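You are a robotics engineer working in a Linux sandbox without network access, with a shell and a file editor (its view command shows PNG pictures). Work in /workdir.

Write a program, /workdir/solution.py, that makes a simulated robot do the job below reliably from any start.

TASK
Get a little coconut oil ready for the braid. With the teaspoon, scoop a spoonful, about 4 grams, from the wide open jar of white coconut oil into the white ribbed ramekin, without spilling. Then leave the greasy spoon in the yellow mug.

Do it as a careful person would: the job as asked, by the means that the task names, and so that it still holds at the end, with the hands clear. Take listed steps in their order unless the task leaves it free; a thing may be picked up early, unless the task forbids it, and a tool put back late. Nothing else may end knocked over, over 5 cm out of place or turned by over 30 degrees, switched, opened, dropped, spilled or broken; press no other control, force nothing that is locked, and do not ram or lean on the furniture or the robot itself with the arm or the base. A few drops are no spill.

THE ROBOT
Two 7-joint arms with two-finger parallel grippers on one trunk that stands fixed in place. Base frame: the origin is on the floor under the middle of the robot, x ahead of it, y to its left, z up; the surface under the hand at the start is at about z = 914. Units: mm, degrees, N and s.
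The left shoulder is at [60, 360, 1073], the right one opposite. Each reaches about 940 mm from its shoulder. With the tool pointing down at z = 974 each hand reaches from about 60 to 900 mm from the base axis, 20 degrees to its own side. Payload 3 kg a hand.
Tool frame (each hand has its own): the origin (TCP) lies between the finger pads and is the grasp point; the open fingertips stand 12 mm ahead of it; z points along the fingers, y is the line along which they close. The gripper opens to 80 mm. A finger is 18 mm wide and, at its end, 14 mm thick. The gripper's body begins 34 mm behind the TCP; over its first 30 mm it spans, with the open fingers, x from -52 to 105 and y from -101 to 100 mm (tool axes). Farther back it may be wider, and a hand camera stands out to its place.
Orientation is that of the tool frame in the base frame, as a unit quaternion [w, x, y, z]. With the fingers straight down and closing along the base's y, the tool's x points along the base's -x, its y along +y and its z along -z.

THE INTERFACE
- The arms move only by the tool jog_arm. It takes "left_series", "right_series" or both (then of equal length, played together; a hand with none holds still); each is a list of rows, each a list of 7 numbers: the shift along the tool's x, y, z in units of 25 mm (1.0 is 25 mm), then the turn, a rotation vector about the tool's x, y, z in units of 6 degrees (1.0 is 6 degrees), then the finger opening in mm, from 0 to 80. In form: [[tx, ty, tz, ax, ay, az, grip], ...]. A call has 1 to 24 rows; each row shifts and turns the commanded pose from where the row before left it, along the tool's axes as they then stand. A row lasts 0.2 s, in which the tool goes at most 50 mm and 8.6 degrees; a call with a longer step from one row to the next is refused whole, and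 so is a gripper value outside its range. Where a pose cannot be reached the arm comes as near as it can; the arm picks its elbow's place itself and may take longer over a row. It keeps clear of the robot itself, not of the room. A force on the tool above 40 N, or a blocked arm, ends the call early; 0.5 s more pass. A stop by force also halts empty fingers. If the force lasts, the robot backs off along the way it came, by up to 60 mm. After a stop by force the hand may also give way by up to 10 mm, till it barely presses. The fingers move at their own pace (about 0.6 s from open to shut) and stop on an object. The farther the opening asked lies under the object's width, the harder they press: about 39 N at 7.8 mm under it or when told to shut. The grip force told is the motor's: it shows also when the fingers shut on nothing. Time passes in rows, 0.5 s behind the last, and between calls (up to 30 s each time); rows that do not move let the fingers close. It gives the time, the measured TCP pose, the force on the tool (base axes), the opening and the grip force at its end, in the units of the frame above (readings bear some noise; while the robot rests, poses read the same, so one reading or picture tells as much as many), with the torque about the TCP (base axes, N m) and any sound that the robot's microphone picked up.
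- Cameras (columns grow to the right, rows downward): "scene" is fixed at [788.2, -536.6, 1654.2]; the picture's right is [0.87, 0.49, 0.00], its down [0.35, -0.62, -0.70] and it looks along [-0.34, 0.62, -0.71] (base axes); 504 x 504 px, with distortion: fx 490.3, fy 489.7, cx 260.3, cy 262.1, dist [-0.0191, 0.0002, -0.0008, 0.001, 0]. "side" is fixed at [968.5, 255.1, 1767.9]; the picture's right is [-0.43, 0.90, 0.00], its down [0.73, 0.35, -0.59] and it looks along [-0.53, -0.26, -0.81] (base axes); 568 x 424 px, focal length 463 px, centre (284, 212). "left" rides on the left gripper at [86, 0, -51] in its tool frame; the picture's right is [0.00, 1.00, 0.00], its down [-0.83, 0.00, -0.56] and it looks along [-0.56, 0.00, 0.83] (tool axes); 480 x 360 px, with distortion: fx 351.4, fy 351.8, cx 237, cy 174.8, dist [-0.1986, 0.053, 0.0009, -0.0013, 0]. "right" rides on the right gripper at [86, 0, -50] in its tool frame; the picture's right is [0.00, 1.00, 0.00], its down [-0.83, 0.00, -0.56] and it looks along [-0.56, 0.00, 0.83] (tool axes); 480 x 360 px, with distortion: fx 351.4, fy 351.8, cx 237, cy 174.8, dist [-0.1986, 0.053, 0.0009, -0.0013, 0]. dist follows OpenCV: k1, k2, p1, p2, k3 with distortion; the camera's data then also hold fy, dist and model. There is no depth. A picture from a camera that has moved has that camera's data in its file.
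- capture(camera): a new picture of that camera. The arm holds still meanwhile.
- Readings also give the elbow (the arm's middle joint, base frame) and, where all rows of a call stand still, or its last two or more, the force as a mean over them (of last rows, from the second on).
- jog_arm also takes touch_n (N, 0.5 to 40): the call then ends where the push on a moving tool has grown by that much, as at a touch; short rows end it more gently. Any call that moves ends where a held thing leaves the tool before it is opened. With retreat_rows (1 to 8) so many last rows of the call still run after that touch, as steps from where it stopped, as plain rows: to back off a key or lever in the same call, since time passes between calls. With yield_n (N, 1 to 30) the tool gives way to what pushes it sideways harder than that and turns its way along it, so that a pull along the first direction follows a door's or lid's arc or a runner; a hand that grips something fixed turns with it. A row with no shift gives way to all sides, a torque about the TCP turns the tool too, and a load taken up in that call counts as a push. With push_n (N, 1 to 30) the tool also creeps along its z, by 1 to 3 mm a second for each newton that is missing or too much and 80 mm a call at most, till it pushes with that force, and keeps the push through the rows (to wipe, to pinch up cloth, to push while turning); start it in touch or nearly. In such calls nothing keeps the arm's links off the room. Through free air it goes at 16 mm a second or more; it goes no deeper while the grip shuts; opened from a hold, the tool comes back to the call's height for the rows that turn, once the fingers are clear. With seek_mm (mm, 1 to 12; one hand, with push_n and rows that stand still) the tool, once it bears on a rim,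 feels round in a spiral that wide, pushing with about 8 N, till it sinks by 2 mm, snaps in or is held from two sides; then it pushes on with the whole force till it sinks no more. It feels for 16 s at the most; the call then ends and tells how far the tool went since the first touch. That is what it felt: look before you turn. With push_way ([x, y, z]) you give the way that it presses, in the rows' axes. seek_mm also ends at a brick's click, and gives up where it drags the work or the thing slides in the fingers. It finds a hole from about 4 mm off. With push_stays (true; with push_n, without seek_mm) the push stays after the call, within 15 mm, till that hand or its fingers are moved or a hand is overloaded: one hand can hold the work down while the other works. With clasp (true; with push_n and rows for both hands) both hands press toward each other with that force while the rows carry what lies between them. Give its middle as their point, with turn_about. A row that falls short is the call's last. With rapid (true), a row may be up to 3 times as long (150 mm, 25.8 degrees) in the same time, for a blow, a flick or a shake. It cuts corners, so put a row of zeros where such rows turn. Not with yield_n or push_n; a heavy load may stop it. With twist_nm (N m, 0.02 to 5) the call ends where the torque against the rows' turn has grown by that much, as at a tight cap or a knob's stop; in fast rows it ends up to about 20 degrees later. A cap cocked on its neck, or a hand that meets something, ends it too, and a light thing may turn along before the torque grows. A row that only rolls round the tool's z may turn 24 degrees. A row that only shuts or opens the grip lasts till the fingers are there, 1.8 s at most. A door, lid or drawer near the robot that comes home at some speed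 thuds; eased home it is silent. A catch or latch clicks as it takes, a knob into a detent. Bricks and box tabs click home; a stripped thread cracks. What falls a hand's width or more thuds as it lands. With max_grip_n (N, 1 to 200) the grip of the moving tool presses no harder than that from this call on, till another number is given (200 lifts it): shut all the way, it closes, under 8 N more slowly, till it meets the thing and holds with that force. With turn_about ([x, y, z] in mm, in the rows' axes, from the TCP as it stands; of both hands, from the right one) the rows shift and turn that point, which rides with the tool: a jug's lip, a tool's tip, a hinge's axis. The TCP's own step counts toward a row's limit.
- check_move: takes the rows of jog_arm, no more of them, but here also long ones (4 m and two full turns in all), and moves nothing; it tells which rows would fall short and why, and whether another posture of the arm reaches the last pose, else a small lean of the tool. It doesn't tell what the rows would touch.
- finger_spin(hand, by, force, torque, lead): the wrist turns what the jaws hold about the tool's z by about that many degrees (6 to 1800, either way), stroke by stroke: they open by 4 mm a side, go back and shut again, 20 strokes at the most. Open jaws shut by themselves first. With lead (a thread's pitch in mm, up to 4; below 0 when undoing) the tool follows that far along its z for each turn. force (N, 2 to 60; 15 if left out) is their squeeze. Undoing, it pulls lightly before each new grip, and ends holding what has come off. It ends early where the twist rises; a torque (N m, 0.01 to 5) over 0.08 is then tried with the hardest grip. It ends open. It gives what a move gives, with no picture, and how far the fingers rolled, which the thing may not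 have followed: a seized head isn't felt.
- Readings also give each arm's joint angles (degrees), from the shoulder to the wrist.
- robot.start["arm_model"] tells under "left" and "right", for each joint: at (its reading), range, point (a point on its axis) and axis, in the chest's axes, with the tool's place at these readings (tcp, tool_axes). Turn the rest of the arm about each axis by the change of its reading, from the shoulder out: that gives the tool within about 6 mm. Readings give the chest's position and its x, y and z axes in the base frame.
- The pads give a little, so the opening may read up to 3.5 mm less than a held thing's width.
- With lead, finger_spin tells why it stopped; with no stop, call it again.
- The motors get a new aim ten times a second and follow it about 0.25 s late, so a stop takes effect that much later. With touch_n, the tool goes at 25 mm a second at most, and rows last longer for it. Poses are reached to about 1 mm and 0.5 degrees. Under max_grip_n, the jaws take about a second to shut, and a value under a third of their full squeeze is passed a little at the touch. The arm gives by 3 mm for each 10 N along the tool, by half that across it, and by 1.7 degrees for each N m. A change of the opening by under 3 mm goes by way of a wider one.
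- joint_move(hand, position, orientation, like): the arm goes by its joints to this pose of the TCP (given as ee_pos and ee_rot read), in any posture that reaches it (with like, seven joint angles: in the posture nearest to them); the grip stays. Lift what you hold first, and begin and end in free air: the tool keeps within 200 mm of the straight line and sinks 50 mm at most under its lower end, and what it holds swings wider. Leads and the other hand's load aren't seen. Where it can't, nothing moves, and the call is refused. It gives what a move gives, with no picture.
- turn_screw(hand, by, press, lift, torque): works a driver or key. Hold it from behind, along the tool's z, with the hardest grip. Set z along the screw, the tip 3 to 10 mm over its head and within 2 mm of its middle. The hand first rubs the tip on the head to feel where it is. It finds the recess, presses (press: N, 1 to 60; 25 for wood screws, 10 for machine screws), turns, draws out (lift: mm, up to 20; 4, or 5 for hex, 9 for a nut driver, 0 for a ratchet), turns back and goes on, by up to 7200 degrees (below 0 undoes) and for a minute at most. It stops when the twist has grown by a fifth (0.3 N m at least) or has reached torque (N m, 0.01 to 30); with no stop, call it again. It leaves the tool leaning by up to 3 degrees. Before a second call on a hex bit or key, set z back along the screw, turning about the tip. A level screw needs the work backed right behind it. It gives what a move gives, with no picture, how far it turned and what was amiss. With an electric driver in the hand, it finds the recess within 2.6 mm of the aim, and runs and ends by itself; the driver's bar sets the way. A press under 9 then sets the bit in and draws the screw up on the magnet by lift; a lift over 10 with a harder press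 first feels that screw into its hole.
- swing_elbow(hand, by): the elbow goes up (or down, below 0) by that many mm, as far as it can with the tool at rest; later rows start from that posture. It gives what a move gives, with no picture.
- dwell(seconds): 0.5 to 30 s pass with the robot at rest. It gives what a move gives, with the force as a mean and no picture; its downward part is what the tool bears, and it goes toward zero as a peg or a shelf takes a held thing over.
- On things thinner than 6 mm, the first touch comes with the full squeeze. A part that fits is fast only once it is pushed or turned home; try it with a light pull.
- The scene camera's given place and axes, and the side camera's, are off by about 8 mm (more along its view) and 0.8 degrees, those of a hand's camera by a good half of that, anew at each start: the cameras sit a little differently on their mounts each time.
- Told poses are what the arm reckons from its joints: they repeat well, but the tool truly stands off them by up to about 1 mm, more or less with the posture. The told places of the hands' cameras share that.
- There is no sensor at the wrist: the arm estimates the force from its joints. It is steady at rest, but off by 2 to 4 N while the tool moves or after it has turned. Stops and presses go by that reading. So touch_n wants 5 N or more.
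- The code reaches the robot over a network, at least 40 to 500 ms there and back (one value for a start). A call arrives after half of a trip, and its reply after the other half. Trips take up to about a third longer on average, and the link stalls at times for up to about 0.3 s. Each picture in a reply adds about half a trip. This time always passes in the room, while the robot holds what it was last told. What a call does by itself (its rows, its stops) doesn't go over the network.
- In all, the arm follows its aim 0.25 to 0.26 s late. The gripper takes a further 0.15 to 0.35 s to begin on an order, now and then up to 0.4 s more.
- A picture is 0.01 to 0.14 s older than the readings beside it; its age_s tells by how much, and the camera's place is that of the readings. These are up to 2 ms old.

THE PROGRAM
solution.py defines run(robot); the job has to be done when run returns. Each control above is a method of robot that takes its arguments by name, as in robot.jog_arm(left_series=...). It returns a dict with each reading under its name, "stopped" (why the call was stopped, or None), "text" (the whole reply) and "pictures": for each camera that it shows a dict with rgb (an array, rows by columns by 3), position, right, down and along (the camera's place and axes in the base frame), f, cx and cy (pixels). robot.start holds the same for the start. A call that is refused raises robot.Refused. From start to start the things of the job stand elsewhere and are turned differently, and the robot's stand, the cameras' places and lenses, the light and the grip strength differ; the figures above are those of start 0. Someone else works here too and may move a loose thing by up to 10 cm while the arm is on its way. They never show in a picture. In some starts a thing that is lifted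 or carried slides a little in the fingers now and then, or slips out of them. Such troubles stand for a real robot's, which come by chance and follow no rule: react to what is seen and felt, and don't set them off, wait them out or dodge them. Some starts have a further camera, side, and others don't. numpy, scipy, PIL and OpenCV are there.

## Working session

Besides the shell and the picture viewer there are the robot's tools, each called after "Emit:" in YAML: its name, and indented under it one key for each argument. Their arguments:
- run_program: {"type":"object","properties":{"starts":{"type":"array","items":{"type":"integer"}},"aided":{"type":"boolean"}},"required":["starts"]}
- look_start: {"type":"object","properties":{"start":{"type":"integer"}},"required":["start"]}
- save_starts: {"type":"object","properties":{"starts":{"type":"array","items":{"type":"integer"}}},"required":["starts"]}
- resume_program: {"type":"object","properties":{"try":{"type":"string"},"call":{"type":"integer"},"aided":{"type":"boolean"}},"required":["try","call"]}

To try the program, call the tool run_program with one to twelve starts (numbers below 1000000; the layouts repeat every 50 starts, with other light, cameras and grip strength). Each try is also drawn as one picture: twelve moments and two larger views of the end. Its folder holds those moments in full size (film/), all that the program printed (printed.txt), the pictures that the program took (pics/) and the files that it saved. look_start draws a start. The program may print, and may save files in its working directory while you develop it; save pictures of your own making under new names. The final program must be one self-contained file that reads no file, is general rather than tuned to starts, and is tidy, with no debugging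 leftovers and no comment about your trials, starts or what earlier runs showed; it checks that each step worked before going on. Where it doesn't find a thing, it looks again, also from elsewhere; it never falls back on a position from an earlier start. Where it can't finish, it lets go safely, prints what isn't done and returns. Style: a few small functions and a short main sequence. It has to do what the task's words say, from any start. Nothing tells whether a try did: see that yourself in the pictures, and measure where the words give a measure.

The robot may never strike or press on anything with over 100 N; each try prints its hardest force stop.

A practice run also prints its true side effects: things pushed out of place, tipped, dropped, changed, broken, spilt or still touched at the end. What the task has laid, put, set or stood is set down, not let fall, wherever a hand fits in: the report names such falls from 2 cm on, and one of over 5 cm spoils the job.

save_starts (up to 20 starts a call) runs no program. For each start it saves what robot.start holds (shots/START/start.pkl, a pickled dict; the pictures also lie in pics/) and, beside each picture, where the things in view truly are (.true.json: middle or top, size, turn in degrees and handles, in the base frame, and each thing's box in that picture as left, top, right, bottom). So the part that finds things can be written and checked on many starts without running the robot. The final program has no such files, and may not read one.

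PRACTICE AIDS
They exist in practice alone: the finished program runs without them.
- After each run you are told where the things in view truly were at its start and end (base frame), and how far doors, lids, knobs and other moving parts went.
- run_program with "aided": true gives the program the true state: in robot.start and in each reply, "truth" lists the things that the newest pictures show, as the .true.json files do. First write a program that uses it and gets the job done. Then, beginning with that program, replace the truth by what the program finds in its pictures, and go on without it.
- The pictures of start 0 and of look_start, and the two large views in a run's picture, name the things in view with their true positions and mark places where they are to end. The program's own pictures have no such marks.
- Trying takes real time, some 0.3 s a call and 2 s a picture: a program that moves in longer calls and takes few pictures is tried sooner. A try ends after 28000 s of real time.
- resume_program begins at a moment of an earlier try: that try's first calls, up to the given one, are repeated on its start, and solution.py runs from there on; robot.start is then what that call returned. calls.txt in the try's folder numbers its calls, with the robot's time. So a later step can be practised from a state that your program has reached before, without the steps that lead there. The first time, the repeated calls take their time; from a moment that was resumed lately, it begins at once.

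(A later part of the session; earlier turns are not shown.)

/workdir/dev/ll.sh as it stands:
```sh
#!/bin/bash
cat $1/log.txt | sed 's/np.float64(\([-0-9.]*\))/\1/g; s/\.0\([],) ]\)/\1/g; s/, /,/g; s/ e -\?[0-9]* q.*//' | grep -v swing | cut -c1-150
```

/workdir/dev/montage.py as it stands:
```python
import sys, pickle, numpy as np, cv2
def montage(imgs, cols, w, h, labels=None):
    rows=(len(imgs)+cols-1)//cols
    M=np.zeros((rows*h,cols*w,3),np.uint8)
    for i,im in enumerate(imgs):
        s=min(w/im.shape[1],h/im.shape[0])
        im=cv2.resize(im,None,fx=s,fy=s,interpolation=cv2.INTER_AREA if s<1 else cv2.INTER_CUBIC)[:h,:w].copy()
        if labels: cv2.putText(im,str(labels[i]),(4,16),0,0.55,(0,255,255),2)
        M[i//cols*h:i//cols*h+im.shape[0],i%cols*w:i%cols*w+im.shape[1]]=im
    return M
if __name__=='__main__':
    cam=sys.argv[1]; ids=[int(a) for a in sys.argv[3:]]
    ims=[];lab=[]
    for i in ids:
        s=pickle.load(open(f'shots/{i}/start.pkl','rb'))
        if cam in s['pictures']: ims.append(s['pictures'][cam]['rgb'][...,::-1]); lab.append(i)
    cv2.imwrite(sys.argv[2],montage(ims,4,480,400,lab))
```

```bash
cd /workdir && cat src/a_head.py src/b_geom.py src/c_arm.py
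```

```text
"""Scoop a spoonful of coconut oil from the jar into the ramekin, then leave the spoon in the mug.

Lengths are in mm and angles in degrees. A pose is [x, y, z, heading, pitch, bank]: its x axis
points along the heading, dipped by the pitch, and its z axis down, swung aside by the bank.
"""
from collections import namedtuple
from contextlib import suppress
from itertools import combinations, product

import cv2
import numpy as np
from scipy.ndimage import map_coordinates
from scipy.spatial.transform import Rotation

COUNTER, FAR_REACH = 914.0, 835.0

# A vessel shows as a pale drum (radius ring, from foot up to level), darker within if hollow.
# Its rim has the radius mouth at the height top, and with its handle it fills the radius bulk.
Vessel = namedtuple("Vessel", "name ring foot level hollow mouth top bulk")
JAR = Vessel("jar", 39.3, COUNTER + 3, COUNTER + 57, False, 35.0, COUNTER + 80, 43.0)
RAMEKIN = Vessel("ramekin", 45.0, COUNTER + 10, COUNTER + 44, True, 42.0, COUNTER + 46, 45.0)
MUG = Vessel("mug", 38.5, COUNTER + 95, COUNTER + 95, True, 37.0, COUNTER + 95, 77.0)
MICROWAVE_TOP = COUNTER + 275

# The teaspoon along its length, bowl last: place, half width, height when it lies face up.
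SPOON_PROFILE = np.array([
    (-69, 2.0, 2.0), (-64, 4.4, 2.0), (-50, 4.5, 2.5), (-30, 4.1, 5.5), (-10, 3.3, 10.0), (0, 2.8, 12.0),
    (15, 2.2, 13.5), (23, 2.8, 13.0), (25, 4.2, 12.5), (28, 8.4, 11.8), (32, 11.3, 10.9), (38, 13.4, 10.0),
    (45, 14.5, 9.1), (52, 13.8, 8.7), (58, 11.8, 8.7), (63, 9.4, 8.9), (67, 6.2, 9.0), (70, 1.6, 9.0)])
TIP = np.array([70.0, 0.0, -9.0])
FACE_DOWN = np.array([0, 0, 15, 0, -4, 180])  # adds to the pose of a lying spoon
HANDLE_ON_EDGE = 3.3  # the fingers shut further than this only on a handle that has rolled over
# A spoon that was found rests in a vessel, or on the counter if that is None.
Spoon = namedtuple("Spoon", "match pose vessel")
SPOONFUL, LUMP_RADIUS = 4.0, 11.3  # the grams asked for, and their size as they cling to the spoon

# Balls (x, y, z, radius) that cover the hand, its camera and the last link, in the tool frame.
HAND_BALLS = np.array([(0, y, -55, 24) for y in range(-84, 85, 21)] + [
    (0, -80, -95, 30), (0, 80, -95, 30), (-38, 0, -62, 26), (93, 0, -67, 22), (55, 0, -85, 12),
    (0, 0, -140, 52), (0, 0, -240, 55)], float)
BOWL = np.array([55.0, 0, 46])  # about where the bowl of the held spoon is, in the tool frame
CAMERA, SIGHT = np.array([86.0, 0, -50]), np.array([-0.5624, 0, 0.8269])
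UPPER_ARM, FOREARM = 327.0, 393.0
Posture = namedtuple("Posture", "hand elbow wrist twist bend span")
Frame = namedtuple("Frame", "origin axes")


class Trouble(Exception):
    """The job cannot be carried on."""


class SpoonLost(Exception):
    """The spoon is not in the fingers as it should be, and has to be taken up anew."""


# ---------------------------------------------------------------- geometry

def wrap(angle):
    return (angle + 180) % 360 - 180


def unit(vector):
    return vector / np.linalg.norm(vector, axis=-1, keepdims=True)


def direction(heading):
    angle = np.radians(heading)
    return np.stack([np.cos(angle), np.sin(angle), np.zeros_like(angle)], -1)


def axes(pose):
    return Rotation.from_euler("ZXY", pose[..., [3, 5, 4]], degrees=True).as_matrix() * [1, -1, -1]


def place(pose, points):
    """Points given in the frame of a pose, or of many poses, in the outer frame."""
    origin = pose[:3] if pose.ndim == 1 else pose[:, None, :3]
    return origin + np.asarray(points, float) @ np.swapaxes(axes(pose), -1, -2)


def pose_with(point, at, heading, pitch=0, bank=0):
    """The pose, or poses, with this point of their own at the given place."""
    pose = np.stack(np.broadcast_arrays(0.0, 0.0, 0.0, heading, pitch, bank), -1)
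    pose[..., :3] = at - np.einsum("...ij,...j", axes(pose), point)
    return pose


def raised(pose, height):
    return pose + [0, 0, height, 0, 0, 0]


def in_steps(poses, step, turn):
    """The way through the poses in short steps, without the first pose. The hand turns about the spoon's bowl."""
    marks, way = [np.r_[place(pose, BOWL), pose[3:]] for pose in poses], []
    for start, end in zip(marks, marks[1:]):
        shift, swing = np.linalg.norm(np.split(end - start, 2), axis=1)
        way.extend(np.linspace(start, end, int(np.ceil(max(shift / step, swing / turn, 1))) + 1)[1:])
    return [pose_with(BOWL, mark[:3], *mark[3:]) for mark in way]


def face_down(spoon):
    return spoon[..., 5] > 90


def spoon_line(places):
    """Points on the spoon's middle line, in its own frame."""
    height = np.interp(places, SPOON_PROFILE[:, 0], SPOON_PROFILE[:, 2])
    return np.stack([places, np.zeros_like(height), -height], -1)


def spoon_half_width(places):
    return np.interp(places, SPOON_PROFILE[:, 0], SPOON_PROFILE[:, 1], left=0, right=0)


class Hold(namedtuple("Hold", "along depth lean turn", defaults=[0])):
    """The spoon's place `along` lies `depth` ahead of the TCP; the hand leans back and is turned."""

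    def hand(self, spoon):
        pinch = place(spoon, [spoon_line(self.along)])[..., 0, :]
        pitch, bank = wrap(2 * spoon[..., 4:].T) / 2 * np.cos(np.radians(self.turn))
        return pose_with([0, 0, self.depth], pinch, spoon[..., 3] + self.turn, pitch - self.lean, bank)

    def spoon(self, hand):
        pinch, same = place(hand, [0, 0, self.depth]), np.cos(np.radians(self.turn))
        return pose_with(spoon_line(self.along), pinch, hand[3] - self.turn,
                         same * (hand[4] + self.lean), same * hand[5])


def gazes(target, distance, headings=range(0, 360, 15), slants=(5, 20, 35), aside=0):
    """Options for a hand to aim its camera at or beside the target. Of the slants, the first is best."""
    focus = CAMERA + distance * SIGHT + [0, aside, 0]
    return [(2 * abs(slant - slants[0]), [pose_with(focus, target, heading, slant - 34)], None)
            for heading, slant in product(headings, slants)]


def finger_balls(hand, opening):
    centres = [(0, side * (opening / 2 + y), z) for side in (-1, 1) for y, z in ((8, 2), (20, -24))]
    return np.c_[place(hand, centres), np.full(4, 13)]


def forearm_balls(elbow, wrist):
    return np.insert(np.vstack(np.linspace(wrist, elbow, 4, endpoint=False)), 3, 75, 1)


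def spoon_balls(spoon):
    places = np.linspace(-62, 60, 14)
    return np.c_[place(spoon, spoon_line(places)), spoon_half_width(places) + 3]


# ---------------------------------------------------------------- moving

class Arm:
    def __init__(self, robot, side, room):
        self.robot, self.side, self.room = robot, side, room
        self.sign = 1 if side == "left" else -1
        self.state = robot.start
        self.shoulder = np.add(self.state["chest position"], self.state["arm_model"][side]["point"][0])
        self.opening, self.hold = 80.0, None
        self.mount = camera_mount(self.state["pictures"][side], self.tool, self.read("width"))

    def read(self, name):
        return np.array(self.state[f"{self.side}_{name}"], float)

    @property
    def rotation(self):
        return Rotation.from_quat(np.roll(self.read("ee_rot"), -1))

    @property
    def tool(self):
        return Frame(self.read("ee_pos"), self.rotation.as_matrix())

    @property
    def spoon_on_edge(self):
        return self.read("width") < HANDLE_ON_EDGE

    def unwound(self, pose, twist):
        """The pose's heading, counted so that turning toward it keeps the last joint in its range."""
        x, y = self.shoulder[:2] - pose[:2]
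        heading = np.degrees(np.arctan2(y, x)) % 360 + self.sign * (twist - 45)
        return heading + wrap(pose[3] - heading)

    @property
    def pose(self):
        angles = Rotation.from_matrix(self.tool.axes * [1, -1, -1]).as_euler("ZXY", degrees=True)
        pose = np.r_[self.read("ee_pos"), angles[[0, 2, 1]]]
        pose[3] = self.unwound(pose, self.read("joint angles")[6] + 45)
        return pose

    def posture(self, poses):
        """How the arm would stand for each of the poses, with its elbow up."""
        poses = np.atleast_2d(poses)
        x, y, z = np.moveaxis(axes(poses), -1, 0)
        flange, elbow = poses[:, :3] - 207 * z, self.shoulder
        for _ in range(3):
            offset = unit(np.cross(z, np.cross(elbow - flange, z)))
            wrist = flange + 88 * offset
            span = np.linalg.norm(wrist - self.shoulder, axis=1, keepdims=True)
            out = (wrist - self.shoulder) / span
            ahead = np.minimum((UPPER_ARM ** 2 - FOREARM ** 2 + span ** 2) / (2 * span), UPPER_ARM)
            up = np.sqrt(UPPER_ARM ** 2 - ahead ** 2) * unit([0, 0, 1] - out * out[:, 2:])
            elbow = self.shoulder + ahead * out + up
        hand = np.c_[np.vstack(place(poses, HAND_BALLS[:, :3])), np.tile(HAND_BALLS[:, 3], len(poses))]
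        twist = np.degrees(np.arctan2(np.sum(offset * y, 1), np.sum(offset * x, 1)))
        bend = np.degrees(np.arccos(np.sum(unit(wrist - elbow) * z, 1)))
        return Posture(hand, elbow, wrist, wrap(self.sign * twist + 45), bend, span[:, 0])

    def tips(self, pose, with_spoon=True):
        """Balls that cover the fingers and the spoon in them."""
        balls = finger_balls(pose, max(self.opening, self.read("width")))
        return np.vstack([balls, spoon_balls(self.hold.spoon(pose))]) if self.hold and with_spoon else balls

    def view(self, hide_spoon=True):
        picture = self.robot.capture(camera=self.side)["pictures"][self.side]
        return View(picture, self.tool, self.mount, self.tips(self.pose, hide_spoon))

    def route(self, goal):
        """The lowest clear way to the goal, bent toward the shoulder where it would overstretch the arm."""
        start = self.pose
        span = max(690, *self.posture([start, goal]).span)
        margin = np.clip(self.gap([start, goal]), 4, 12)
        for floor in np.arange(min(start[2], goal[2]), 1360, 20):
            up, over = (raised(pose, max(floor - pose[2], 0)) for pose in (start, goal))
            across = np.array(in_steps([up, over], 32, 7.9))
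            excess = np.maximum(self.posture(across).span - span, 0)
            across[:, :2] += 1.1 * excess[:, None] * unit(self.shoulder[:2] - across[:, :2])
            if self.gap(across) >= margin:
                break
        return [up] * int(up[2] > start[2]) + list(across) + [goal] * int(over[2] > goal[2])

    def gap(self, poses):
        posture = self.posture(poses)
        forearm = forearm_balls(posture.elbow, posture.wrist)
        return self.room.gap(np.vstack([posture.hand, forearm, *map(self.tips, poses)]))

    def rows(self, way):
        point, rotation, rows = self.read("ee_pos"), self.rotation, []
        for pose in way:
            aim = Rotation.from_matrix(axes(pose))
            shift = rotation.inv().apply(pose[:3] - point) / 25
            turn = (rotation.inv() * aim).as_rotvec(degrees=True) / 6
            rows.append(np.r_[shift, turn, self.opening].tolist())
            point, rotation = pose[:3], aim
        return rows

    def reaches(self, poses):
        route = self.route(poses[0])
        rows = self.rows([*route[:-1:len(route) // 12 + 1], *poses])
        return f"{self.side} hand would fall short" not in self.robot.check_move(**{f"{self.side}_series": rows})

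    def effort(self, poses):
        """How near the poses bring the arm to things and to its limits; infinite if too near."""
        posture = self.posture(poses)
        hand, forearm = self.room.gap(posture.hand), self.room.gap(forearm_balls(posture.elbow, posture.wrist))
        span, twist, bend = posture.span.max(), np.abs(posture.twist).max(), posture.bend.min()
        if min(hand, forearm) < 2 or span > 722 or twist > 155 or bend < 30:
            return np.inf
        return np.maximum([20 - hand, 70 - forearm, span - 670, twist - 120, 55 - bend], 0) @ [6, 2, 2, 2, 2]

    def least_effort(self, options):
        return min((cost + self.effort(poses) for cost, poses, _ in options), default=np.inf)

    def choose(self, options):
        """The easiest of the (cost, poses, label) options that the arm can do, as (poses, label)."""
        ranked, heading = [], self.pose[3]
        for cost, poses, label in options:
            poses = np.array(poses, float)
            poses[:, 3] += self.unwound(poses[0], self.posture(poses[0]).twist[0]) - poses[0, 3]
            ranked.append((cost + self.effort(poses) + 0.3 * abs(poses[0, 3] - heading), poses, label))
        for cost, poses, label in sorted(ranked, key=lambda option: option[0])[:8]:
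            if np.isfinite(cost) and self.reaches(poses):
                return poses, label
        return None, None

    def keep_elbow_up(self):
        """The elbow drifts aside as the hand moves; raise it before a far-reaching forearm meets the microwave."""
        upright, elbow = self.posture(self.pose), self.read("elbow")
        drifted = elbow[0] > 210 and elbow[1] < upright.elbow[0, 1] - 20
        if drifted and self.room.gap(forearm_balls(elbow, upright.wrist)) < 90:
            self.state = self.robot.swing_elbow(hand=self.side, by=100)

    def play(self, rows, **limits):
        """Run the rows; False if the arm was stopped."""
        for part in np.array_split(rows, (len(rows) + 23) // 24):
            self.keep_elbow_up()
            self.state = self.robot.jog_arm(**{f"{self.side}_series": part.tolist()}, **limits)
            if self.hold and (self.read("width") < 1.5 or "left the tool" in (self.state["stopped"] or "")):
                raise SpoonLost
            if self.state["stopped"]:
                return False
        return True

    def follow(self, poses, step=35, turn=8, **limits):
        """Go through the poses; True if the last one was reached."""
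        free = self.play(self.rows(in_steps([self.pose, *poses], step, turn)), **limits)
        return free and np.linalg.norm(self.pose[:3] - poses[-1][:3]) < 5

    def travel(self, goal):
        return self.follow(self.route(goal), step=16 if self.hold else 35)

    def park(self):
        self.travel(np.array([330.0, 400 * self.sign, 1300, 180, 0, 0]))

    def approach(self, options):
        """Go to the start of the easiest option, if need be by way of an easy posture: (poses, label)."""
        options = list(options)
        for _ in range(2):
            poses, label = self.choose(options)
            if poses is not None and self.travel(poses[0]):
                return poses, label
            self.travel(np.array([540.0, 120 * self.sign, 1080, 180, -10, 0]))
        raise Trouble(f"the {self.side} arm cannot reach its work")

    def look(self, options):
        self.approach(options)
        return self.view()

    def set_fingers(self, opening, **limits):
        self.opening = float(opening)
        self.play([[0, 0, 0, 0, 0, 0, self.opening]], **limits)

    def feel_down_to(self, pose):
        self.follow([pose], step=4, touch_n=6)

    def set_down(self):
        """Lower the spoon until it touches whatever is below, and leave it there."""
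        self.hold = None
        self.feel_down_to(raised(self.pose, COUNTER + 20 - self.pose[2]))
        self.release()

    def release(self):
        """Open the fingers a little and draw them off what they held."""
        self.hold = None
        self.set_fingers(15)
        back = np.r_[place(self.pose, [0, 0, -25]), self.pose[3:]]
        self.follow([back, raised(back, 50)], step=15)
        self.opening = 80.0


class Room:
    """Where the things stand."""

    def __init__(self):
        self.centres = {}
        self.microwave = -250.0

    def free_spots(self, spots, distance, but=None):
        """Those of the spots that keep the distance from the middle of each vessel but the named one."""
        for vessel, centre in self.centres.items():
            if vessel is not but:
                spots = spots[np.linalg.norm(spots - centre, axis=1) > distance]
        return spots

    def gap(self, balls, tight=False):
        """The least room between the balls and the vessels, the microwave or the counter."""
        x, y, z, radius = balls.T
        beside = [(np.maximum(y - self.microwave, 410 - x), MICROWAVE_TOP)]
        for vessel, at in self.centres.items():
            beside.append((np.hypot(x - at[0], y - at[1]) - (vessel.ring + 2 if tight else vessel.bulk), vessel.top))
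        gaps = [np.hypot(np.maximum(side, 0), np.maximum(z - top, 0)) for side, top in beside]
        return (np.min([*gaps, z - COUNTER + 8], axis=0) - radius).min()
```

```bash
cd /workdir && cat src/d_see.py
```

```text
# ---------------------------------------------------------------- seeing

class View:
    """A hand camera's picture and where it was taken from. Wood is low in the layers grey and blue."""

    def __init__(self, picture, tool, mount, hidden=()):
        self.lens, self.tool = picture, tool
        self.set_mount(mount)
        rgb = cv2.GaussianBlur(picture["rgb"].astype(np.float32), (0, 0), 0.8)
        for ball in hidden:
            radius = ball[3] / self.pixel_size(ball[:3])[0]
            cv2.circle(rgb, self.pixels(ball[:3]).astype(int).tolist(), int(radius), (np.nan,) * 3, -1)
        red, green, blue = np.moveaxis(rgb, -1, 0)
        self.grey = np.minimum((blue + 2) / (red + 12), 0.7)
        self.blue, self.light = np.log(blue + 25), np.log(green + 10)
        self.usual = np.nanmedian(self.light)
        solid = np.nan_to_num(self.grey, nan=0.7)
        self.thin = self.grey - cv2.morphologyEx(solid, cv2.MORPH_OPEN, np.ones((21, 21), np.uint8))

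    def set_mount(self, mount):
        self.origin = self.tool.origin + self.tool.axes @ mount.origin
        self.axes = self.tool.axes @ mount.axes

    def pixel_size(self, points):
        return np.linalg.norm(points - self.origin, axis=-1, keepdims=True) / self.lens["f"]

    def pixels(self, points):
        local = (points - self.origin) @ self.axes
        depth = np.maximum(local[..., 2], 1)
        x, y = local[..., 0] / depth, local[..., 1] / depth
        k1, k2, p1, p2, k3 = self.lens.get("dist", np.zeros(5))
        r = np.minimum(x * x + y * y, 1.5)
        gain = 1 + r * (k1 + r * (k2 + r * k3)) + 2 * np.clip(p1 * y + p2 * x, -0.1, 0.1)
        return np.stack([self.lens["cx"] + self.lens["f"] * (x * gain + p2 * r),
                         self.lens["cy"] + self.lens.get("fy", self.lens["f"]) * (y * gain + p1 * r)], -1)

    def sample(self, layer, points):
        """The layer's value where each point appears; NaN where it is out of sight."""
        columns, rows = np.moveaxis(self.pixels(points), -1, 0)
        return map_coordinates(layer, [rows, columns], order=1, cval=np.nan)

    def contrast(self, layer, inside, outside):
        return self.sample(layer, inside) - self.sample(layer, outside)

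    def woodiness(self, points):
        return 3 * np.maximum(0.25 - self.sample(self.grey, points), 0)

    def outer_edge(self, points, normals):
        """How clearly the colour changes across an outline and stays even beyond it."""
        width = 1.5 * self.pixel_size(points[:, :1]) * normals
        colours = [[self.sample(layer, points + k * width) for layer in (self.light, self.blue)] for k in (-1, 1, 3)]
        across, beyond = np.tanh(5 * np.linalg.norm(np.diff(colours, axis=0), axis=1))
        return across - 0.5 * beyond


def seen_mean(values, least=0.6):
    """The mean of each row over what was in sight, lessened if that is under the least share."""
    count = np.maximum(np.isfinite(values).sum(-1), least * values.shape[-1])
    return np.nansum(values, -1) / count


def grid(*ranges):
    return np.stack(np.meshgrid(*ranges, indexing="ij"), -1).reshape(-1, len(ranges)).astype(float)


def around(centre, reach, step=4):
    return centre[:2] + grid(*[np.arange(-reach, reach + 1, step)] * 2)


def best_fit(score, guesses, steps):
    """Climb from the best of the guesses in ever finer steps: (parameters, score)."""
    values = np.concatenate([score(part) for part in np.array_split(guesses, len(guesses) // 4000 + 1)])
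    best, top = guesses[values.argmax()], values.max()
    moves = grid(*[(-step, 0, step) if step else (0,) for step in steps])
    for scale in (1, 0.5, 0.25, 0.12):
        for _ in range(6):
            values = score(best + scale * moves)
            if values.max() <= top:
                break
            best, top = best + scale * moves[values.argmax()], values.max()
    return best, top


def camera_mount(picture, tool, opening):
    """The camera's frame in the tool frame, corrected by where it sees the white fingertips."""
    mount = Frame((picture["position"] - tool.origin) @ tool.axes,
                  tool.axes.T @ np.transpose([picture[axis] for axis in ("right", "down", "along")]))
    view = View(picture, Frame(np.zeros(3), np.eye(3)), mount)

    def border(inset):
        sides = [(y, z) for y in (9.3 + inset, 14 - inset) for z in np.linspace(1, 11, 5)]
        end = [(y, 12 - inset) for y in np.linspace(10.5, 12.8, 5)]
        return np.array([(9, side * (opening / 2 + y), z) for side in (-1, 1) for y, z in sides + end])

    def score(shifts):
        inside, outside = (border(inset) - shifts[:, None] for inset in (0.6, -0.6))
        return seen_mean(np.tanh(view.contrast(view.blue, inside, outside)), 1)

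    shift, match = best_fit(score, grid(*[np.arange(-12, 12.1, 1.2)] * 3), (0.6, 0.6, 0.6))
    return Frame(mount.origin + shift, mount.axes) if match > 0.3 else mount


def aligned_mount(mount, views, spots):
    """The mount, turned about the fingertips until the views agree on the wood's grain at the spots."""
    def grain(view, turns):
        turned = [at - np.cross(np.radians(turns @ view.tool.axes.T)[:, None], at - view.tool.origin)
                  for at in (spots, spots + [4, 0, 0], spots + [0, 4, 0])]
        return np.hstack([np.tanh(gain * view.contrast(view.light, turned[0], beside))
                          for gain, beside in zip((30, 10), turned[1:])])

    def score(turns):
        grains = [grain(view, turns) for view in views]
        agreement = seen_mean(np.hstack([one * other for one, other in combinations(grains, 2)]), 0.3)
        return agreement - 0.002 * np.sum(turns ** 2, axis=1)

    turn, match = best_fit(score, grid(*[np.arange(-1.6, 1.7, 0.4)] * 3), (0.2, 0.2, 0.2))
    turn = Rotation.from_rotvec(turn * (match > 0.05), degrees=True).as_matrix()
    return Frame(turn @ mount.origin, turn @ mount.axes)


def fit_vessel(views, vessel, guesses):
    """The middle at which the vessel's outline best matches the views, and how well it does."""
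    outward = direction(np.arange(0, 360, 7.5))

    def edges(view, centres):
        rim = np.c_[centres, np.full(len(centres), vessel.level)][:, None] + vessel.ring * outward
        pixel = view.pixel_size(rim[:, :1])
        if vessel.hollow:
            within = 0.3 * np.tanh(view.contrast(view.light, rim - 3 * outward, rim - 12 * outward))
        else:  # from afar, where the hand casts no shade, the oil is evenly white
            uneven = np.abs(view.contrast(view.light, rim - 10 * outward, rim - 22 * outward))
            within = np.where(pixel[..., 0] > 1, 0.1 - np.tanh(3 * uneven), 0)
        rim[np.sum((view.origin - rim) * outward, -1) > 0, 2] = vessel.foot
        widths = 2 * pixel * outward, (pixel + 2.5) * outward
        return within + sum(np.tanh(view.contrast(view.blue, rim - width, rim + width)) for width in widths) / 2

    return best_fit(lambda centres: seen_mean(np.hstack([edges(view, centres) for view in views]), 0.5),
                    guesses, (2, 2))


def spoon_outline(spoons, places):
    """Points on both edges of the spoon at these places, and the outward directions there."""
    sides, places = np.tile([-1, 1], len(places)), np.repeat(places, 2)
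    shown = np.where(face_down(spoons[0]) & (places > 24), 0.78, 1)  # the back of the bowl mirrors wood at its edge
    outline = spoon_line(places) + np.outer(sides * shown * spoon_half_width(places), [0, 1, 0])
    flare = spoon_half_width(places - 0.5) - spoon_half_width(places + 0.5)
    points = place(spoons, outline)
    return points, place(spoons, outline + unit(np.c_[flare, sides, 0 * flare])) - points


def spoon_match(views, spoons):
    """How well a grey spoon in each of these poses matches the views."""
    points, normals = spoon_outline(spoons, np.r_[-69, np.linspace(-69, 70, 24), 70])
    values = []
    for view in views:
        width = (0.7 + view.pixel_size(points[:, :1])) * normals
        inside, outside = (view.sample(view.grey, points + side * width) for side in (-1, 1.3))
        lighter = view.contrast(view.light, points - width, points + 1.3 * width)
        on_pale = 0.5 * np.tanh(4 * np.abs(lighter))
        on_wood = np.tanh(4 * (inside - outside)) + np.clip(2 * lighter + 0.4, -1, 0)
        values.append(np.where(outside > 0.42, on_pale, on_wood) - view.woodiness(points - width))
    sunk = np.maximum(COUNTER - points[..., 2].min(-1), 0)
    return seen_mean(np.hstack(values), 0.7 / len(views) ** 0.5) - 0.05 * sunk


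def fit_spoon(views, spots):
    """The spoon that lies on the counter, within reach, with its handle over one of the spots."""
    spots = np.insert(spots[spots[:, 0] < FAR_REACH], 2, COUNTER + 8, 1)
    thin = seen_mean(np.stack([view.sample(view.thin, spots) for view in views], -1), 0.5)
    index, heading = grid(np.argsort(-thin)[:300], range(0, 360, 4)).T
    guesses = pose_with([-20, 0, -8], spots[index.astype(int)], heading)
    pose, match = best_fit(lambda spoons: spoon_match(views, spoons), guesses, (2, 2, 0, 2, 0, 0))
    return Spoon(match, pose, None)


def fit_propped(view, vessel, centre):
    """The spoon with its bowl in the vessel and its handle on the rim."""
    def spoons(fits):
        heading, pitch, span, aside = fits.T
        on_rim = np.r_[centre, vessel.top] - vessel.mouth * direction(heading + aside)
        return pose_with(spoon_line(TIP[0] - span / np.cos(np.radians(pitch))), on_rim, heading, pitch)

    def score(fits):
        points, normals = spoon_outline(spoons(fits), np.linspace(-69, 70, 30))
        values = view.outer_edge(points, normals) - view.woodiness(points - 1.5 * normals)
        if not vessel.hollow:
            values[points[..., 2] < vessel.level] = np.nan
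        return seen_mean(values, 0.5) - 0.05 * np.maximum(COUNTER - points[..., 2].min(-1), 0)

    steepest = np.degrees(np.arctan2(vessel.top - COUNTER - 4, 2 * vessel.mouth - 12))
    guesses = grid(range(0, 360, 3), steepest * np.array([0, 0.6, 0.8, 0.9, 1, 1.06, 1.15]),
                   2 * vessel.mouth - np.arange(4, 30, 5), range(-21, 22, 3))
    fit, match = best_fit(score, guesses, (1, 1, 1, 1))
    return Spoon(match, spoons(fit[None])[0], vessel)


def refit_spoon(view, pose):
    """The lying spoon, looked for only close to this pose."""
    guesses = pose + grid(range(-10, 11, 2), range(-10, 11, 2), [0], range(-8, 9, 2), [0], [0])
    pose, match = best_fit(lambda poses: spoon_match([view], poses), guesses, (1, 1, 0, 1, 0, 0))
    return Spoon(match, pose, None)


def fit_hold(view, hand, hold):
    """The hold after any sliding or tilting of the spoon between the pads, and how well it matches."""
    def score(fits):
        spoons = hold._replace(along=fits[:, 0], lean=fits[:, 1]).spoon(hand)
        spoons[:, :3] += fits[:, 2:] * axes(hand)[:, 1]
        return seen_mean(view.outer_edge(*spoon_outline(spoons, np.linspace(20, 70, 28))), 0.5)

    guesses = [hold.along, hold.lean, 0] + grid(np.arange(-9, 12, 0.6), range(-8, 24), np.arange(-2.4, 2.5, 0.6))
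    (along, lean, _), match = best_fit(score, guesses, (0.3, 0.5, 0.3))
    return hold._replace(along=along, lean=lean), match


def fit_oval(view, pose, reach):
    """The mean radius of a smooth oval that lies flat within reach of the pose, or 0 if none shows."""
    outward = direction(np.arange(0, 360, 10))

    def score(ovals):
        middle, size = np.insert(ovals[:, None, :2], 2, 0, -1), np.insert(ovals[:, None, 2:], 2, 1, -1)
        normal = 2 * view.pixel_size(pose[:3]) * unit(outward / size)

        def change(share, way):
            ring = middle + share * size * outward
            shades = [view.sample(view.blue, place(pose, ring + k * way)) for k in (-1, 0, 1)]
            return np.abs(np.diff(shades, axis=0)).sum(0)

        across, rest = change(1, normal), change(1, np.cross(normal, [0, 0, 1])) + 0.5 * change(0.55, normal)
        edge = (across - rest) / (across + rest + 0.04)
        x, y, length, width = ovals.T
        likely = (width > 5) & (np.abs(length / width - 1.1) < 0.4) & (np.hypot(x, y) + length < reach)
        return likely * (seen_mean(edge) + seen_mean(edge[:, outward[:, 0] < 0])) / 2

    x, y, stretch, width = grid(*[np.linspace(12 - reach, reach - 12, 15)] * 2, (0.85, 1, 1.15, 1.3), range(6, 17)).T
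    oval, match = best_fit(score, np.c_[x, y, stretch * width, width], (0.6,) * 4)
    return np.sqrt(oval[2] * oval[3]) * (match > 0.38)


def microwave_front(views):
    """The y of the front of the black microwave at the right end of the counter."""
    for y in np.arange(-200.0, -600, -4):
        line = grid(range(520, 900, 10), [y], [COUNTER + 15])
        dark = np.concatenate([np.sign(view.usual - 0.8 - view.sample(view.light, line)) for view in views])
        if seen_mean(dark, 0.1) > 0.2:
            return y
    return -600.0
```

```bash
cd /workdir && cat src/e_job.py src/f_main.py
```

```text
# ---------------------------------------------------------------- handling the spoon

class Cook:
    """Both arms, of which one works at a time, and what they know of the things."""

    def __init__(self, robot):
        self.room = Room()
        self.arms = [Arm(robot, side, self.room) for side in ("left", "right")]
        self.arm = self.spoon = None
        self.jolted = self.greasy = False

    def use(self, arm):
        if arm is not self.arm:
            self.arms[arm.sign > 0].park()
        self.arm = arm
        return arm

    def survey(self):
        """Find all the things, looking again from elsewhere until each one is clearly seen."""
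        counter = grid(range(340, 880, 4), range(-440, 580, 4))
        for aside in (0, -90, 90):
            views = self.overlook(self.arms[0], 280 + aside) + self.overlook(self.arms[1], -150 - aside)
            self.room.centres, self.room.microwave, matches = {}, microwave_front(views) + 6, []
            for vessel in (JAR, RAMEKIN, MUG):
                spots = self.room.free_spots(counter[counter[:, 1] < 250], 70)
                self.room.centres[vessel], match = fit_vessel(views, vessel, spots)
                matches.append(match)
            self.spoon = fit_spoon(views, self.room.free_spots(counter, 50))
            if min(matches) > 0.35 and self.spoon.match > 0.5:
                return
        raise Trouble("the spoon, the jar, the ramekin and the mug are not all to be seen")

    def overlook(self, arm, y):
        """Three views of a stretch of the counter, which also serve to align the arm's camera."""
        aims = (500, 180 + 45 * arm.sign, 10), (720, 180, 25), (620, 180 - 45 * arm.sign, 20)
        views = [self.use(arm).look(gazes([x, y, COUNTER], 460, (heading - 10, heading + 10), (slant, slant + 10)))
                 for x, heading, slant in aims]
        arm.mount = aligned_mount(arm.mount, views, grid(range(500, 780, 6), range(y - 140, y + 160, 6), [COUNTER]))
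        for view in views:
            view.set_mount(arm.mount)
        return views

    def locate(self, vessel):
        """Look at the vessel, if need be past the spoon and from farther off, until it is where it was last seen."""
        for distance, aside in 2 * ((160, 0), (200, 65), (200, -65), (320, 110)):
            known = self.room.centres[vessel]
            view = self.arm.look(gazes([*known, vessel.top], distance, aside=aside))
            centre, match = fit_vessel([view], vessel, self.room.free_spots(around(known, 130, 3), 70, vessel))
            if match > 0.42:
                self.room.centres[vessel] = centre
                if np.linalg.norm(centre - known) < 15:
                    return view
        raise Trouble(f"the {vessel.name} is not to be seen")

    def find_spoon(self):
        """Look for the spoon round the hand from several sides, then in the vessels, and at last everywhere."""
        near, self.jolted = self.arm.pose[:2], True
        vessels = sorted(self.room.centres, key=lambda vessel: np.linalg.norm(self.room.centres[vessel] - near))
        if not any(self.sees_spoon_near(near, heading) for heading in (180, 260, 100)):
            if not any(map(self.sees_spoon_in, vessels)):
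                self.survey()

    def sees_spoon_near(self, near, heading):
        """Whether a look from afar, and then one from close by, shows the spoon on the counter."""
        with suppress(Trouble):
            for distance, reach, spread in ((360, 260, 45), (220, 90, 180)):
                options = gazes([*near, COUNTER], distance, range(heading - spread, heading + spread, 15), (10, 25, 40))
                view = self.easiest({arm: options for arm in self.arms}).look(options)
                self.spoon = fit_spoon([view], self.room.free_spots(around(near, reach, 3), 50))
                near = self.spoon.pose[:2]
            turned = refit_spoon(view, self.spoon.pose + FACE_DOWN)
            if turned.match > self.spoon.match + 0.07:
                self.spoon = turned
            return self.spoon.match > 0.6 and self.room.gap(spoon_balls(self.spoon.pose), tight=True) > -10
        return False

    def sees_spoon_in(self, vessel):
        self.spoon = fit_propped(self.locate(vessel), vessel, self.room.centres[vessel])
        return self.spoon.match > (0.42 if vessel.hollow else 0.3)

    def easiest(self, options):
        """Turn to the arm that has the easiest option."""
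        return self.use(min(self.arms, key=lambda arm: arm.least_effort(options[arm]) + 20 * (arm is not self.arm)))

    def strokes(self, hold, vessel, path):
        """The ways to lead the spoon's tip along a path in a vessel. Banking lets the hand reach farther."""
        ahead, height, pitch = np.transpose(path)
        for heading, bank in product(np.arange(0.0, 360, 10), range(-24, 25, 8)):
            tips = np.c_[self.room.centres[vessel] + np.outer(ahead, direction(heading)[:2]), COUNTER + height]
            yield 10 * abs(bank), hold.hand(pose_with(TIP, tips, heading, pitch, bank)), (heading, bank)

    def worker(self):
        """The arm that does the work at the three vessels most easily."""
        def effort(arm):
            return 100 * arm.sign + sum(min(1000, arm.least_effort(self.strokes(WORK_HOLD, vessel, path)))
                                        for vessel, path in ((JAR, SCOOP), (RAMEKIN, WIPE), (MUG, STOW)))
        return min(self.arms, key=effort)

    def grasps(self, worker):
        """The ways to take hold of the spoon where it is."""
        spoon, options = self.spoon, []
        askew = self.jolted and not spoon.vessel and not face_down(spoon.pose)
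        for along, lean, turn in product((-12, -30, -45, -58), (35, 18, 0), (0, 180)):
            height = place(spoon.pose, spoon_line(along))[2] - COUNTER
            room_below = (height - 1 - 9 * np.sin(np.radians(lean))) / np.cos(np.radians(lean))
            hold = Hold(along, max(4, 12 - room_below), lean, turn)
            hand = hold.hand(spoon.pose)
            if self.room.gap(finger_balls(hand, 24), tight=True) > -3:
                cost = 0 if worker and self.is_wanted(hold) else 200 - 3 * along
                options.append((cost + 400 * askew, [raised(hand, 100), hand], hold))
                if askew:
                    options.append((cost, [raised(hand, 100), hand, self.on_handle_end(hold)], hold))
        return options

    def is_wanted(self, hold):
        """Whether this is the hold for the work or, if the spoon lies face down, for turning it over."""
        wanted = TURNING_HOLD if face_down(self.spoon.pose) else WORK_HOLD
        return not self.spoon.vessel and hold._replace(depth=wanted.depth) == wanted

    def grasp(self, arm, options):
        """Close the fingers on the spoon, checking on the way down that it is still there."""
        arm.opening = 60.0
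        (_, hand, *press), hold = arm.approach(options)
        self.spoon.pose[3] = hand[3] - hold.turn
        self.check_spoon()
        arm.opening = 24.0
        arm.follow([raised(hold.hand(self.spoon.pose), 20)], step=25)
        self.check_spoon()
        if press:
            self.press_level(hold)
        arm.feel_down_to(hold.hand(self.spoon.pose))
        arm.hold = hold
        arm.set_fingers(0, max_grip_n=200)
        if arm.spoon_on_edge and not self.spoon.vessel:
            raise SpoonLost
        arm.follow([raised(arm.pose, 20)])

    def check_spoon(self):
        if not self.spoon.vessel:
            self.spoon = refit_spoon(self.arm.view(), self.spoon.pose)
            if self.spoon.match < 0.5:
                raise SpoonLost

    def on_handle_end(self, hold):
        return pose_with([-9, 0, 12], place(self.spoon.pose, spoon_line(-62)), *hold.hand(self.spoon.pose)[3:])

    def press_level(self, hold):
        """Press on the end of the handle, for a spoon that lies askew would roll over between the pads."""
        arm, end = self.arm, self.on_handle_end(hold)
        arm.set_fingers(0)
        arm.follow([raised(end, 28), raised(end, 8)], step=15)
        arm.feel_down_to(raised(end, -2))
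        arm.opening, self.jolted = 24.0, False
        arm.follow([raised(end, 28), raised(hold.hand(self.spoon.pose), 20)])
        self.check_spoon()

    def free_places(self, worker):
        """Poses for the spoon on the open counter, with a cost that is low if the worker can take it well there."""
        for x, y, heading in product((540, 600), range(-40, 281, 40), range(0, 360, 30)):
            spoon = np.array([x, y, COUNTER, heading, 0, 0])
            if self.room.gap(spoon_balls(raised(spoon, 45))) > 35:
                way = sum(np.linalg.norm(spoon[:2] - end[:2]) for end in (self.arm.pose, self.room.centres[JAR]))
                yield min(worker.effort([WORK_HOLD.hand(spoon)]), 300) + 0.1 * way, spoon

    def lay_down(self, worker):
        arm, options = self.arm, []
        for cost, spoon in self.free_places(worker):
            spoon += FACE_DOWN * face_down(self.spoon.pose)
            options.append((cost, [raised(arm.hold.hand(spoon), 20), arm.hold.hand(spoon)], spoon))
        poses, spoon = arm.approach(options)
        arm.feel_down_to(poses[1])
        arm.release()
        self.spoon = self.spoon._replace(pose=spoon)

    def turn_over(self):
        """Stand the spoon on its tip past upright, then lower the handle, which pivots in a light grip."""
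        arm, options = self.arm, []
        rise, pitch = np.transpose([(6, 68), (-9, 68), (-9, 55), (-9, 40), (-7, 20), (-1, 4)])
        for cost, spoon in self.free_places(arm):
            spoons = pose_with(TIP, place(spoon, TIP) + np.outer(rise, [0, 0, 1]), spoon[3], pitch)
            options.append((cost, arm.hold._replace(turn=180, lean=-2 * pitch).hand(spoons), None))
        poses, _ = arm.approach(options)
        arm.follow(poses[1:], step=6, turn=4, max_grip_n=5)
        arm.release()

    def take_spoon(self):
        """Get the spoon into the working hand, by way of the counter if it lies awkwardly."""
        worker = self.worker()
        for _ in range(8):
            if self.arm.hold:
                return
            options = {arm: self.grasps(arm is worker) for arm in self.arms}
            arm = self.easiest(options)
            self.grasp(arm, options[arm])
            if self.spoon.vessel:
                arm.follow([raised(arm.pose, 80)], step=2)  # slowly, so that no oil comes along
                self.lay_down(worker)
                self.find_spoon()
            elif arm is not worker or not self.is_wanted(arm.hold):
                self.lay_down(worker)
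            elif face_down(self.spoon.pose):
                self.turn_over()
                self.find_spoon()
        raise Trouble("the spoon cannot be taken up")

    def persist(self, step):
        """Do the step, and begin it anew whenever the spoon gets away."""
        for attempt in range(10):
            try:
                if attempt:
                    self.find_spoon()
                return step(self)
            except SpoonLost:
                self.arm.release()
        raise Trouble("the spoon keeps getting away")

    def check_hold(self):
        """See how the spoon sits in the fingers by now, and give that view."""
        arm = self.arm
        view = arm.view(hide_spoon=False)
        hold, match = fit_hold(view, arm.pose, arm.hold)
        if match > 0.45 and not arm.spoon_on_edge:
            arm.hold = hold
        return view

    def require_hold(self, slide, tilt, level):
        """Lay the spoon down, to be taken up anew, if it has slid or tilted too far or is not level as asked."""
        arm, hold = self.arm, self.arm.hold
        shifted = hold.along - WORK_HOLD.along > slide or abs(hold.lean - WORK_HOLD.lean) > tilt
        if shifted or level and arm.spoon_on_edge:
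            arm.hold = hold._replace(lean=min(hold.lean, WORK_HOLD.lean))  # the counter pushes a drooping bowl up
            self.lay_down(arm)
            raise SpoonLost

    def carry_to(self, vessel):
        self.locate(vessel)
        self.check_hold()

    def weigh_load(self):
        """The grams of oil on the spoon, by the size of the lump."""
        if self.arm.spoon_on_edge:
            return 0
        view = self.check_hold()
        spoon = self.arm.hold.spoon(self.arm.pose)
        return SPOONFUL * (fit_oval(view, np.r_[place(spoon, [58, 0, -7]), spoon[3:]], 23) / LUMP_RADIUS) ** 1.2

    def sees_dollop(self):
        """Whether a spoonful shows in the ramekin, as seen past either side of the spoon."""
        self.locate(RAMEKIN)
        floor = np.r_[self.room.centres[RAMEKIN], COUNTER + 8, 0, 0, 0]
        views = (self.arm.look(gazes(floor[:3], 200, slants=(slant, 20), aside=aside))
                 for slant, aside in product((5, 12), (-60, 60)))
        return any(0.9 < fit_oval(view, floor, 32) / LUMP_RADIUS < 1.3 for view in views)

    def stroke(self, vessel, path, pace):
        """Lead the spoon's tip along the path, by pace in each row; where that fails, back out and give False."""
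        arm = self.arm
        poses, _ = arm.approach(self.strokes(arm.hold, vessel, path))
        way = np.r_[0, np.cumsum(np.linalg.norm(np.diff(path, axis=0)[:, :2], axis=1))]
        marks = np.arange(pace, way[-1] + pace, pace)
        done = arm.follow(np.transpose([np.interp(marks, way, column) for column in poses.T]))
        if not done:
            arm.follow([raised(arm.pose, 70)], step=5)
        return done


# ---------------------------------------------------------------- the job

# The path of the spoon's tip in each vessel: ahead of its middle, above the counter, spoon's pitch.
SCOOP = [(-3, 96, 52), (-3, 58, 56), (9, 29, 56), (22, 24, 55), (33, 29, 48), (33, 45, 35), (31, 60, 24),
         (28, 76, 15), (22, 98, 15)]
WIPE = [(24, 66, 20), (27, 20, 40), (27, 5.5, 40), (10, 4.5, 52), (-15, 4, 70), (-15, 26, 70), (-3, 30, 70),
        (-3, 40, 70), (8, 56, 45), (24, 66, 20)]
STOW = [(5, 120, 65), (26, 11, 62)]
WORK_HOLD, TURNING_HOLD = Hold(along=-12, depth=8, lean=35), Hold(along=-45, depth=4, lean=35)


def scoop(cook):
    """Dip until the spoon carries a spoonful, and give its grams. A brisker stroke brings up more."""
    pace, load, unseen = 5.1, 0, 0
    for attempt in range(8):
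        cook.carry_to(JAR)
        if not load:
            cook.require_hold(slide=9, tilt=15, level=True)
        cook.greasy, load = True, 0
        if cook.stroke(JAR, SCOOP, pace):
            cook.arm.robot.dwell(seconds=4)  # what drips falls back into the jar
            load = cook.weigh_load()
            unseen += not load  # a load that stays unseen will show in the ramekin
            if abs(load - SPOONFUL) < 0.5 + 0.1 * attempt or unseen > 1:
                return load
            if load:
                pace = np.clip(pace + 0.5 * (SPOONFUL - load), 3.5, 6.5)
    raise Trouble("the spoon does not bring up a spoonful")


def wipe(cook):
    """Wipe the spoon on the ramekin's floor, more firmly each time; True if its lump was seen to come off there."""
    loaded = False
    for press in (0, 1.5, 3):
        cook.locate(RAMEKIN)
        loaded |= cook.weigh_load() > 0
        if cook.stroke(RAMEKIN, np.subtract(WIPE, (0, press, 0)), 2.2) and not cook.weigh_load():
            return loaded
    return False


def serve_oil(cook):
    cook.take_spoon()
    if cook.greasy and cook.sees_dollop():
        return
    for _ in range(3):
        load = scoop(cook)
        print(f"The spoon carries about {load:.1f} g of oil.")
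        if wipe(cook) or cook.sees_dollop():
            return
        if not load:  # under a coat of oil, the spoon's back may have passed for its face
            cook.spoon.pose[:] += FACE_DOWN
            cook.lay_down(cook.arm)
            cook.take_spoon()
    raise Trouble("no oil arrives in the ramekin")


def lower_into_mug(cook):
    for _ in range(3):
        cook.carry_to(MUG)
        cook.require_hold(slide=20, tilt=20, level=False)
        short = 0.6 * (cook.arm.hold.along - WORK_HOLD.along)  # keeps the hand off the rim if the spoon has slid
        if cook.stroke(MUG, np.add(STOW, (0, short, 0)), 12):
            cook.arm.release()
            return
    raise Trouble("the spoon does not go into the mug")


def stow_spoon(cook):
    if cook.spoon.vessel is not MUG:
        cook.take_spoon()
        lower_into_mug(cook)
        if not cook.sees_spoon_in(MUG):
            raise SpoonLost


def let_go(cook):
    """Put the spoon away, if it is still in hand, in the tidiest way that works."""
    for way in (lambda: lower_into_mug(cook), lambda: cook.lay_down(cook.arm), cook.arm.set_down):
        if cook.arm.hold:
            with suppress(Trouble, SpoonLost, cook.arm.robot.Refused):
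                way()


def run(robot):
    cook = Cook(robot)
    to_do = {serve_oil: "a spoonful of oil in the ramekin", stow_spoon: "the spoon in the mug"}
    try:
        cook.survey()
        for step in list(to_do):
            cook.persist(step)
            print(f"Done: {to_do.pop(step)}.")
    except (Trouble, robot.Refused) as trouble:
        print(f"Not done: {' and '.join(to_do.values())} ({trouble}).")
        let_go(cook)
    cook.arm.park()
```

```bash
cd /workdir && dev/ll.sh runs/050_start20 | head -75; ls runs/050_start20 | head; cat dev/r5.py
```

```text
> check_hold call 0
 hold (-13.01,7.86,36.63) match 0.58 mid [689.7,20,1023.6] [119.9,7.4,-0.3] true [690,17,1024] yaw 122 tilt 19
> wipe call 1
> locate ramekin call 1
    3 r 137.2 1 [699,6,1034] [120,-29] w 5.5 F [-1,0,0]
 vessel ramekin [680.8,38] match 1.05 err [-0.2,1]
> check_hold call 4
 hold (-13.35,7.86,37.13) match 0.58 mid [690.3,20.7,1022.9] [120,8.4,0.3] true [692,18,1024] yaw 122 tilt 20
 lump 12 ([-2.6,-1.9,14,10.3],0.61)
 chose right (120,0) effort 65.33
    7 r 141.1 4 [709,-11,1016] [120,-17] w 5.5 F [-1,1,-1]
    8 r 146.1 22 [699,7,993] [120,3] w 5.5 F [-1,2,-1]
    9 r 150.9 21 [701,4,999] [120,27] w 2.3 F [-1,1,1]
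    10 r 155.6 21 [694,14,1032] [120,33] w 2.3 F [1,3,-1]
    11 r 160.4 21 [710,-11,1015] [120,-17] w 2 F [-2,1,1]
> stow_spoon call 11
> locate mug call 11
    13 r 166.1 18 [677,-134,1049] [-173,-23] w 2 F [2,0,2]
    14 r 170.3 18 [711,-210,1083] [-105,-29] w 2 F [3,-1,4]
 vessel mug [705.7,-248.5] match 0.86 err [-2.3,-2]
> check_hold call 15
 hold (-7.39,7.86,60.13) match 0.42 mid [708.6,-218.3,1069.5] [255.1,31,-0.3] true [710,-224,1076] yaw -95 tilt 92
 chose right (130,0) effort 156.55
    19 r 176.6 16 [718,-245,1188] [-154,-7] w 2 F [1,-1,3]
    20 r 180.4 16 [722,-269,1116] [130,28] w 2 F [-1,2,-1]
MOVED mug [702,-264,961] [697,-259,961]
    21 r 182.9 10 [712,-256,1005] [130,25] w 2 F [0,3,0]
    22 r 184.1 1 [712,-255,1005] [130,25] w 14.8 F [-1,4,0]
    23 r 185.8 6 [705,-248,1079] [130,25] w 14.8 F [0,2,0]
> sees_spoon_in mug call 23
> locate mug call 23
    25 r 189.2 13 [734,-235,1183] [-156,-3] w 80 F [3,-2,2]
    26 r 192.2 12 [705,-211,1083] [-90,-29] w 80 F [3,-1,4]
 vessel mug [703,-245.3] match 0.9 err [-0.7,-1.9]
 propped (0.32,[676.1,-237.9,987.8,316.2,46.7,0],'mug') mid [679.8,-241.4,992.6] true [707,-255,980] yaw 144 tilt 95
    29 r 200.5 1 [705,-212,1083] [-90,-29] w 14.8 F [3,-1,3]
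    31 r 203.1 6 [705,-200,1154] [-90,-29] w 14.8 F [3,-3,3]
> find_spoon call 31
    34 r 206.2 8 [640,-238,1176] [-150,-9] w 80 F [2,-1,2]
 spoon (0.47,[722.9,35.2,914,224.7,0,0],None) mid [722.9,35.2,921] true [707,-255,980] yaw 144 tilt 95
    37 r 211.8 16 [706,45,1050] [-30,-25] w 80 F [3,-3,6]
 spoon (0.33,[649.1,76.7,914,347.5,0,0],None) mid [649.1,76.7,921] true [707,-255,980] yaw 144 tilt 95
 refit 0.38 [640.1,84.7,929,352,-4,180] true [707,-255,980] yaw 144 tilt 95
    40 r 215.6 10 [706,-206,1188] [-70,-24] w 80 F [4,-2,5]
 spoon (0.42,[549,-438.9,914,34,0,0],None) mid [549,-438.9,921] true [707,-255,980] yaw 144 tilt 95
    42 r 220.8 16 [330,-399,1301] [180,0] w 80 F [1,0,2]
 chose left None effort False
    43 l 224.8 13 [541,120,1081] [-180,-10] w 80 F [-1,-1,2]
 chose left None effort False
    44 l 226.4 1 [540,119,1080] [180,-10] w 80 F [-1,1,1]
    45 l 229.6 13 [330,399,1301] [180,0] w 80 F [0,0,0]
    47 r 233.6 16 [703,-194,1186] [115,-24] w 80 F [-3,1,0]
 spoon (0.38,[743.5,-388.1,914,171.5,0,0],None) mid [743.5,-388.1,921] true [707,-255,980] yaw 144 tilt 95
    50 r 239.8 16 [330,-400,1300] [180,0] w 80 F [0,1,1]
 chose left None effort False
    51 l 243.1 13 [541,120,1079] [-180,-10] w 80 F [-1,-1,0]
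 chose left None effort False
    52 l 243.9 1 [540,120,1080] [180,-10] w 80 F [-1,0,1]
> sees_spoon_in mug call 52
> locate mug call 52
    54 l 247.4 14 [574,-128,1082] [71,-20] w 80 F [1,-2,-2]
    55 l 250.5 13 [672,-226,1082] [-30,-29] w 80 F [1,-4,-2]
 vessel mug [704,-243.5] match 0.88 err [0.3,-0.1]
 propped (0.29,[675.9,-226.5,991.7,306.1,46.3,0],'mug') mid [678.9,-230.5,996.5] true [707,-255,980] yaw 144 tilt 95
> sees_spoon_in ramekin call 56
> locate ramekin call 56
    58 l 259.9 11 [649,20,1035] [30,-29] w 80 F [2,-4,-3]
 vessel ramekin [682,36.7] match 1.03 err [1,-0.3]
 propped (0.23,[643.2,47.8,946.5,331.6,34.3,0],'ramekin') mid [646.7,45.9,952.3] true [707,-255,980] yaw 144 tilt 95
> sees_spoon_in jar call 59
> locate jar call 59
    61 l 268.6 8 [420,-69,1067] [30,-29] w 80 F [3,-4,-2]
 vessel jar [454.5,-51] match 0.68 err [1.5,1]
 propped (0.29,[427.4,-50.6,974,2.8,47.3,0],'jar') mid [432.5,-50.4,978.8] true [707,-255,980] yaw 144 tilt 95
> survey call 62
calls.txt
data.pkl
film
film.png
log.txt
pics
printed.txt
solution.py
def run(robot):
    cook=resumed(robot,'048_start20',81); cook.room.microwave=-346; cook.greasy=True
    print('wiped',wipe(cook))
    cook.persist(stow_spoon); cook.arm.park()
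```

```bash
cd /workdir && python dev/dn.py 3 1 050_20:24-57; cat dev/dn.py | head -40
```

```text
import sys,cv2,pickle
sys.path.insert(0,'dev')
from montage import montage
cols=int(sys.argv[1]); sc=float(sys.argv[2]); ims=[];lab=[]
for a in sys.argv[3:]:
    d,r=a.split(':'); R=[[int(x) for x in p.split('-')] for p in r.split(',')]; d='runs/'+d.replace('_','_start')
    for e in pickle.load(open(d+'/data.pkl','rb')):
        if any(p[0]<=e['n']<=p[-1] for p in R): ims.append(e['pic']['rgb'][...,::-1]); lab.append(a.split(':')[0]+f" {e['n']} "+e['tag'])
cv2.imwrite('tmp/m.png',montage(ims,cols,int(480*sc),int(360*sc),lab))
```

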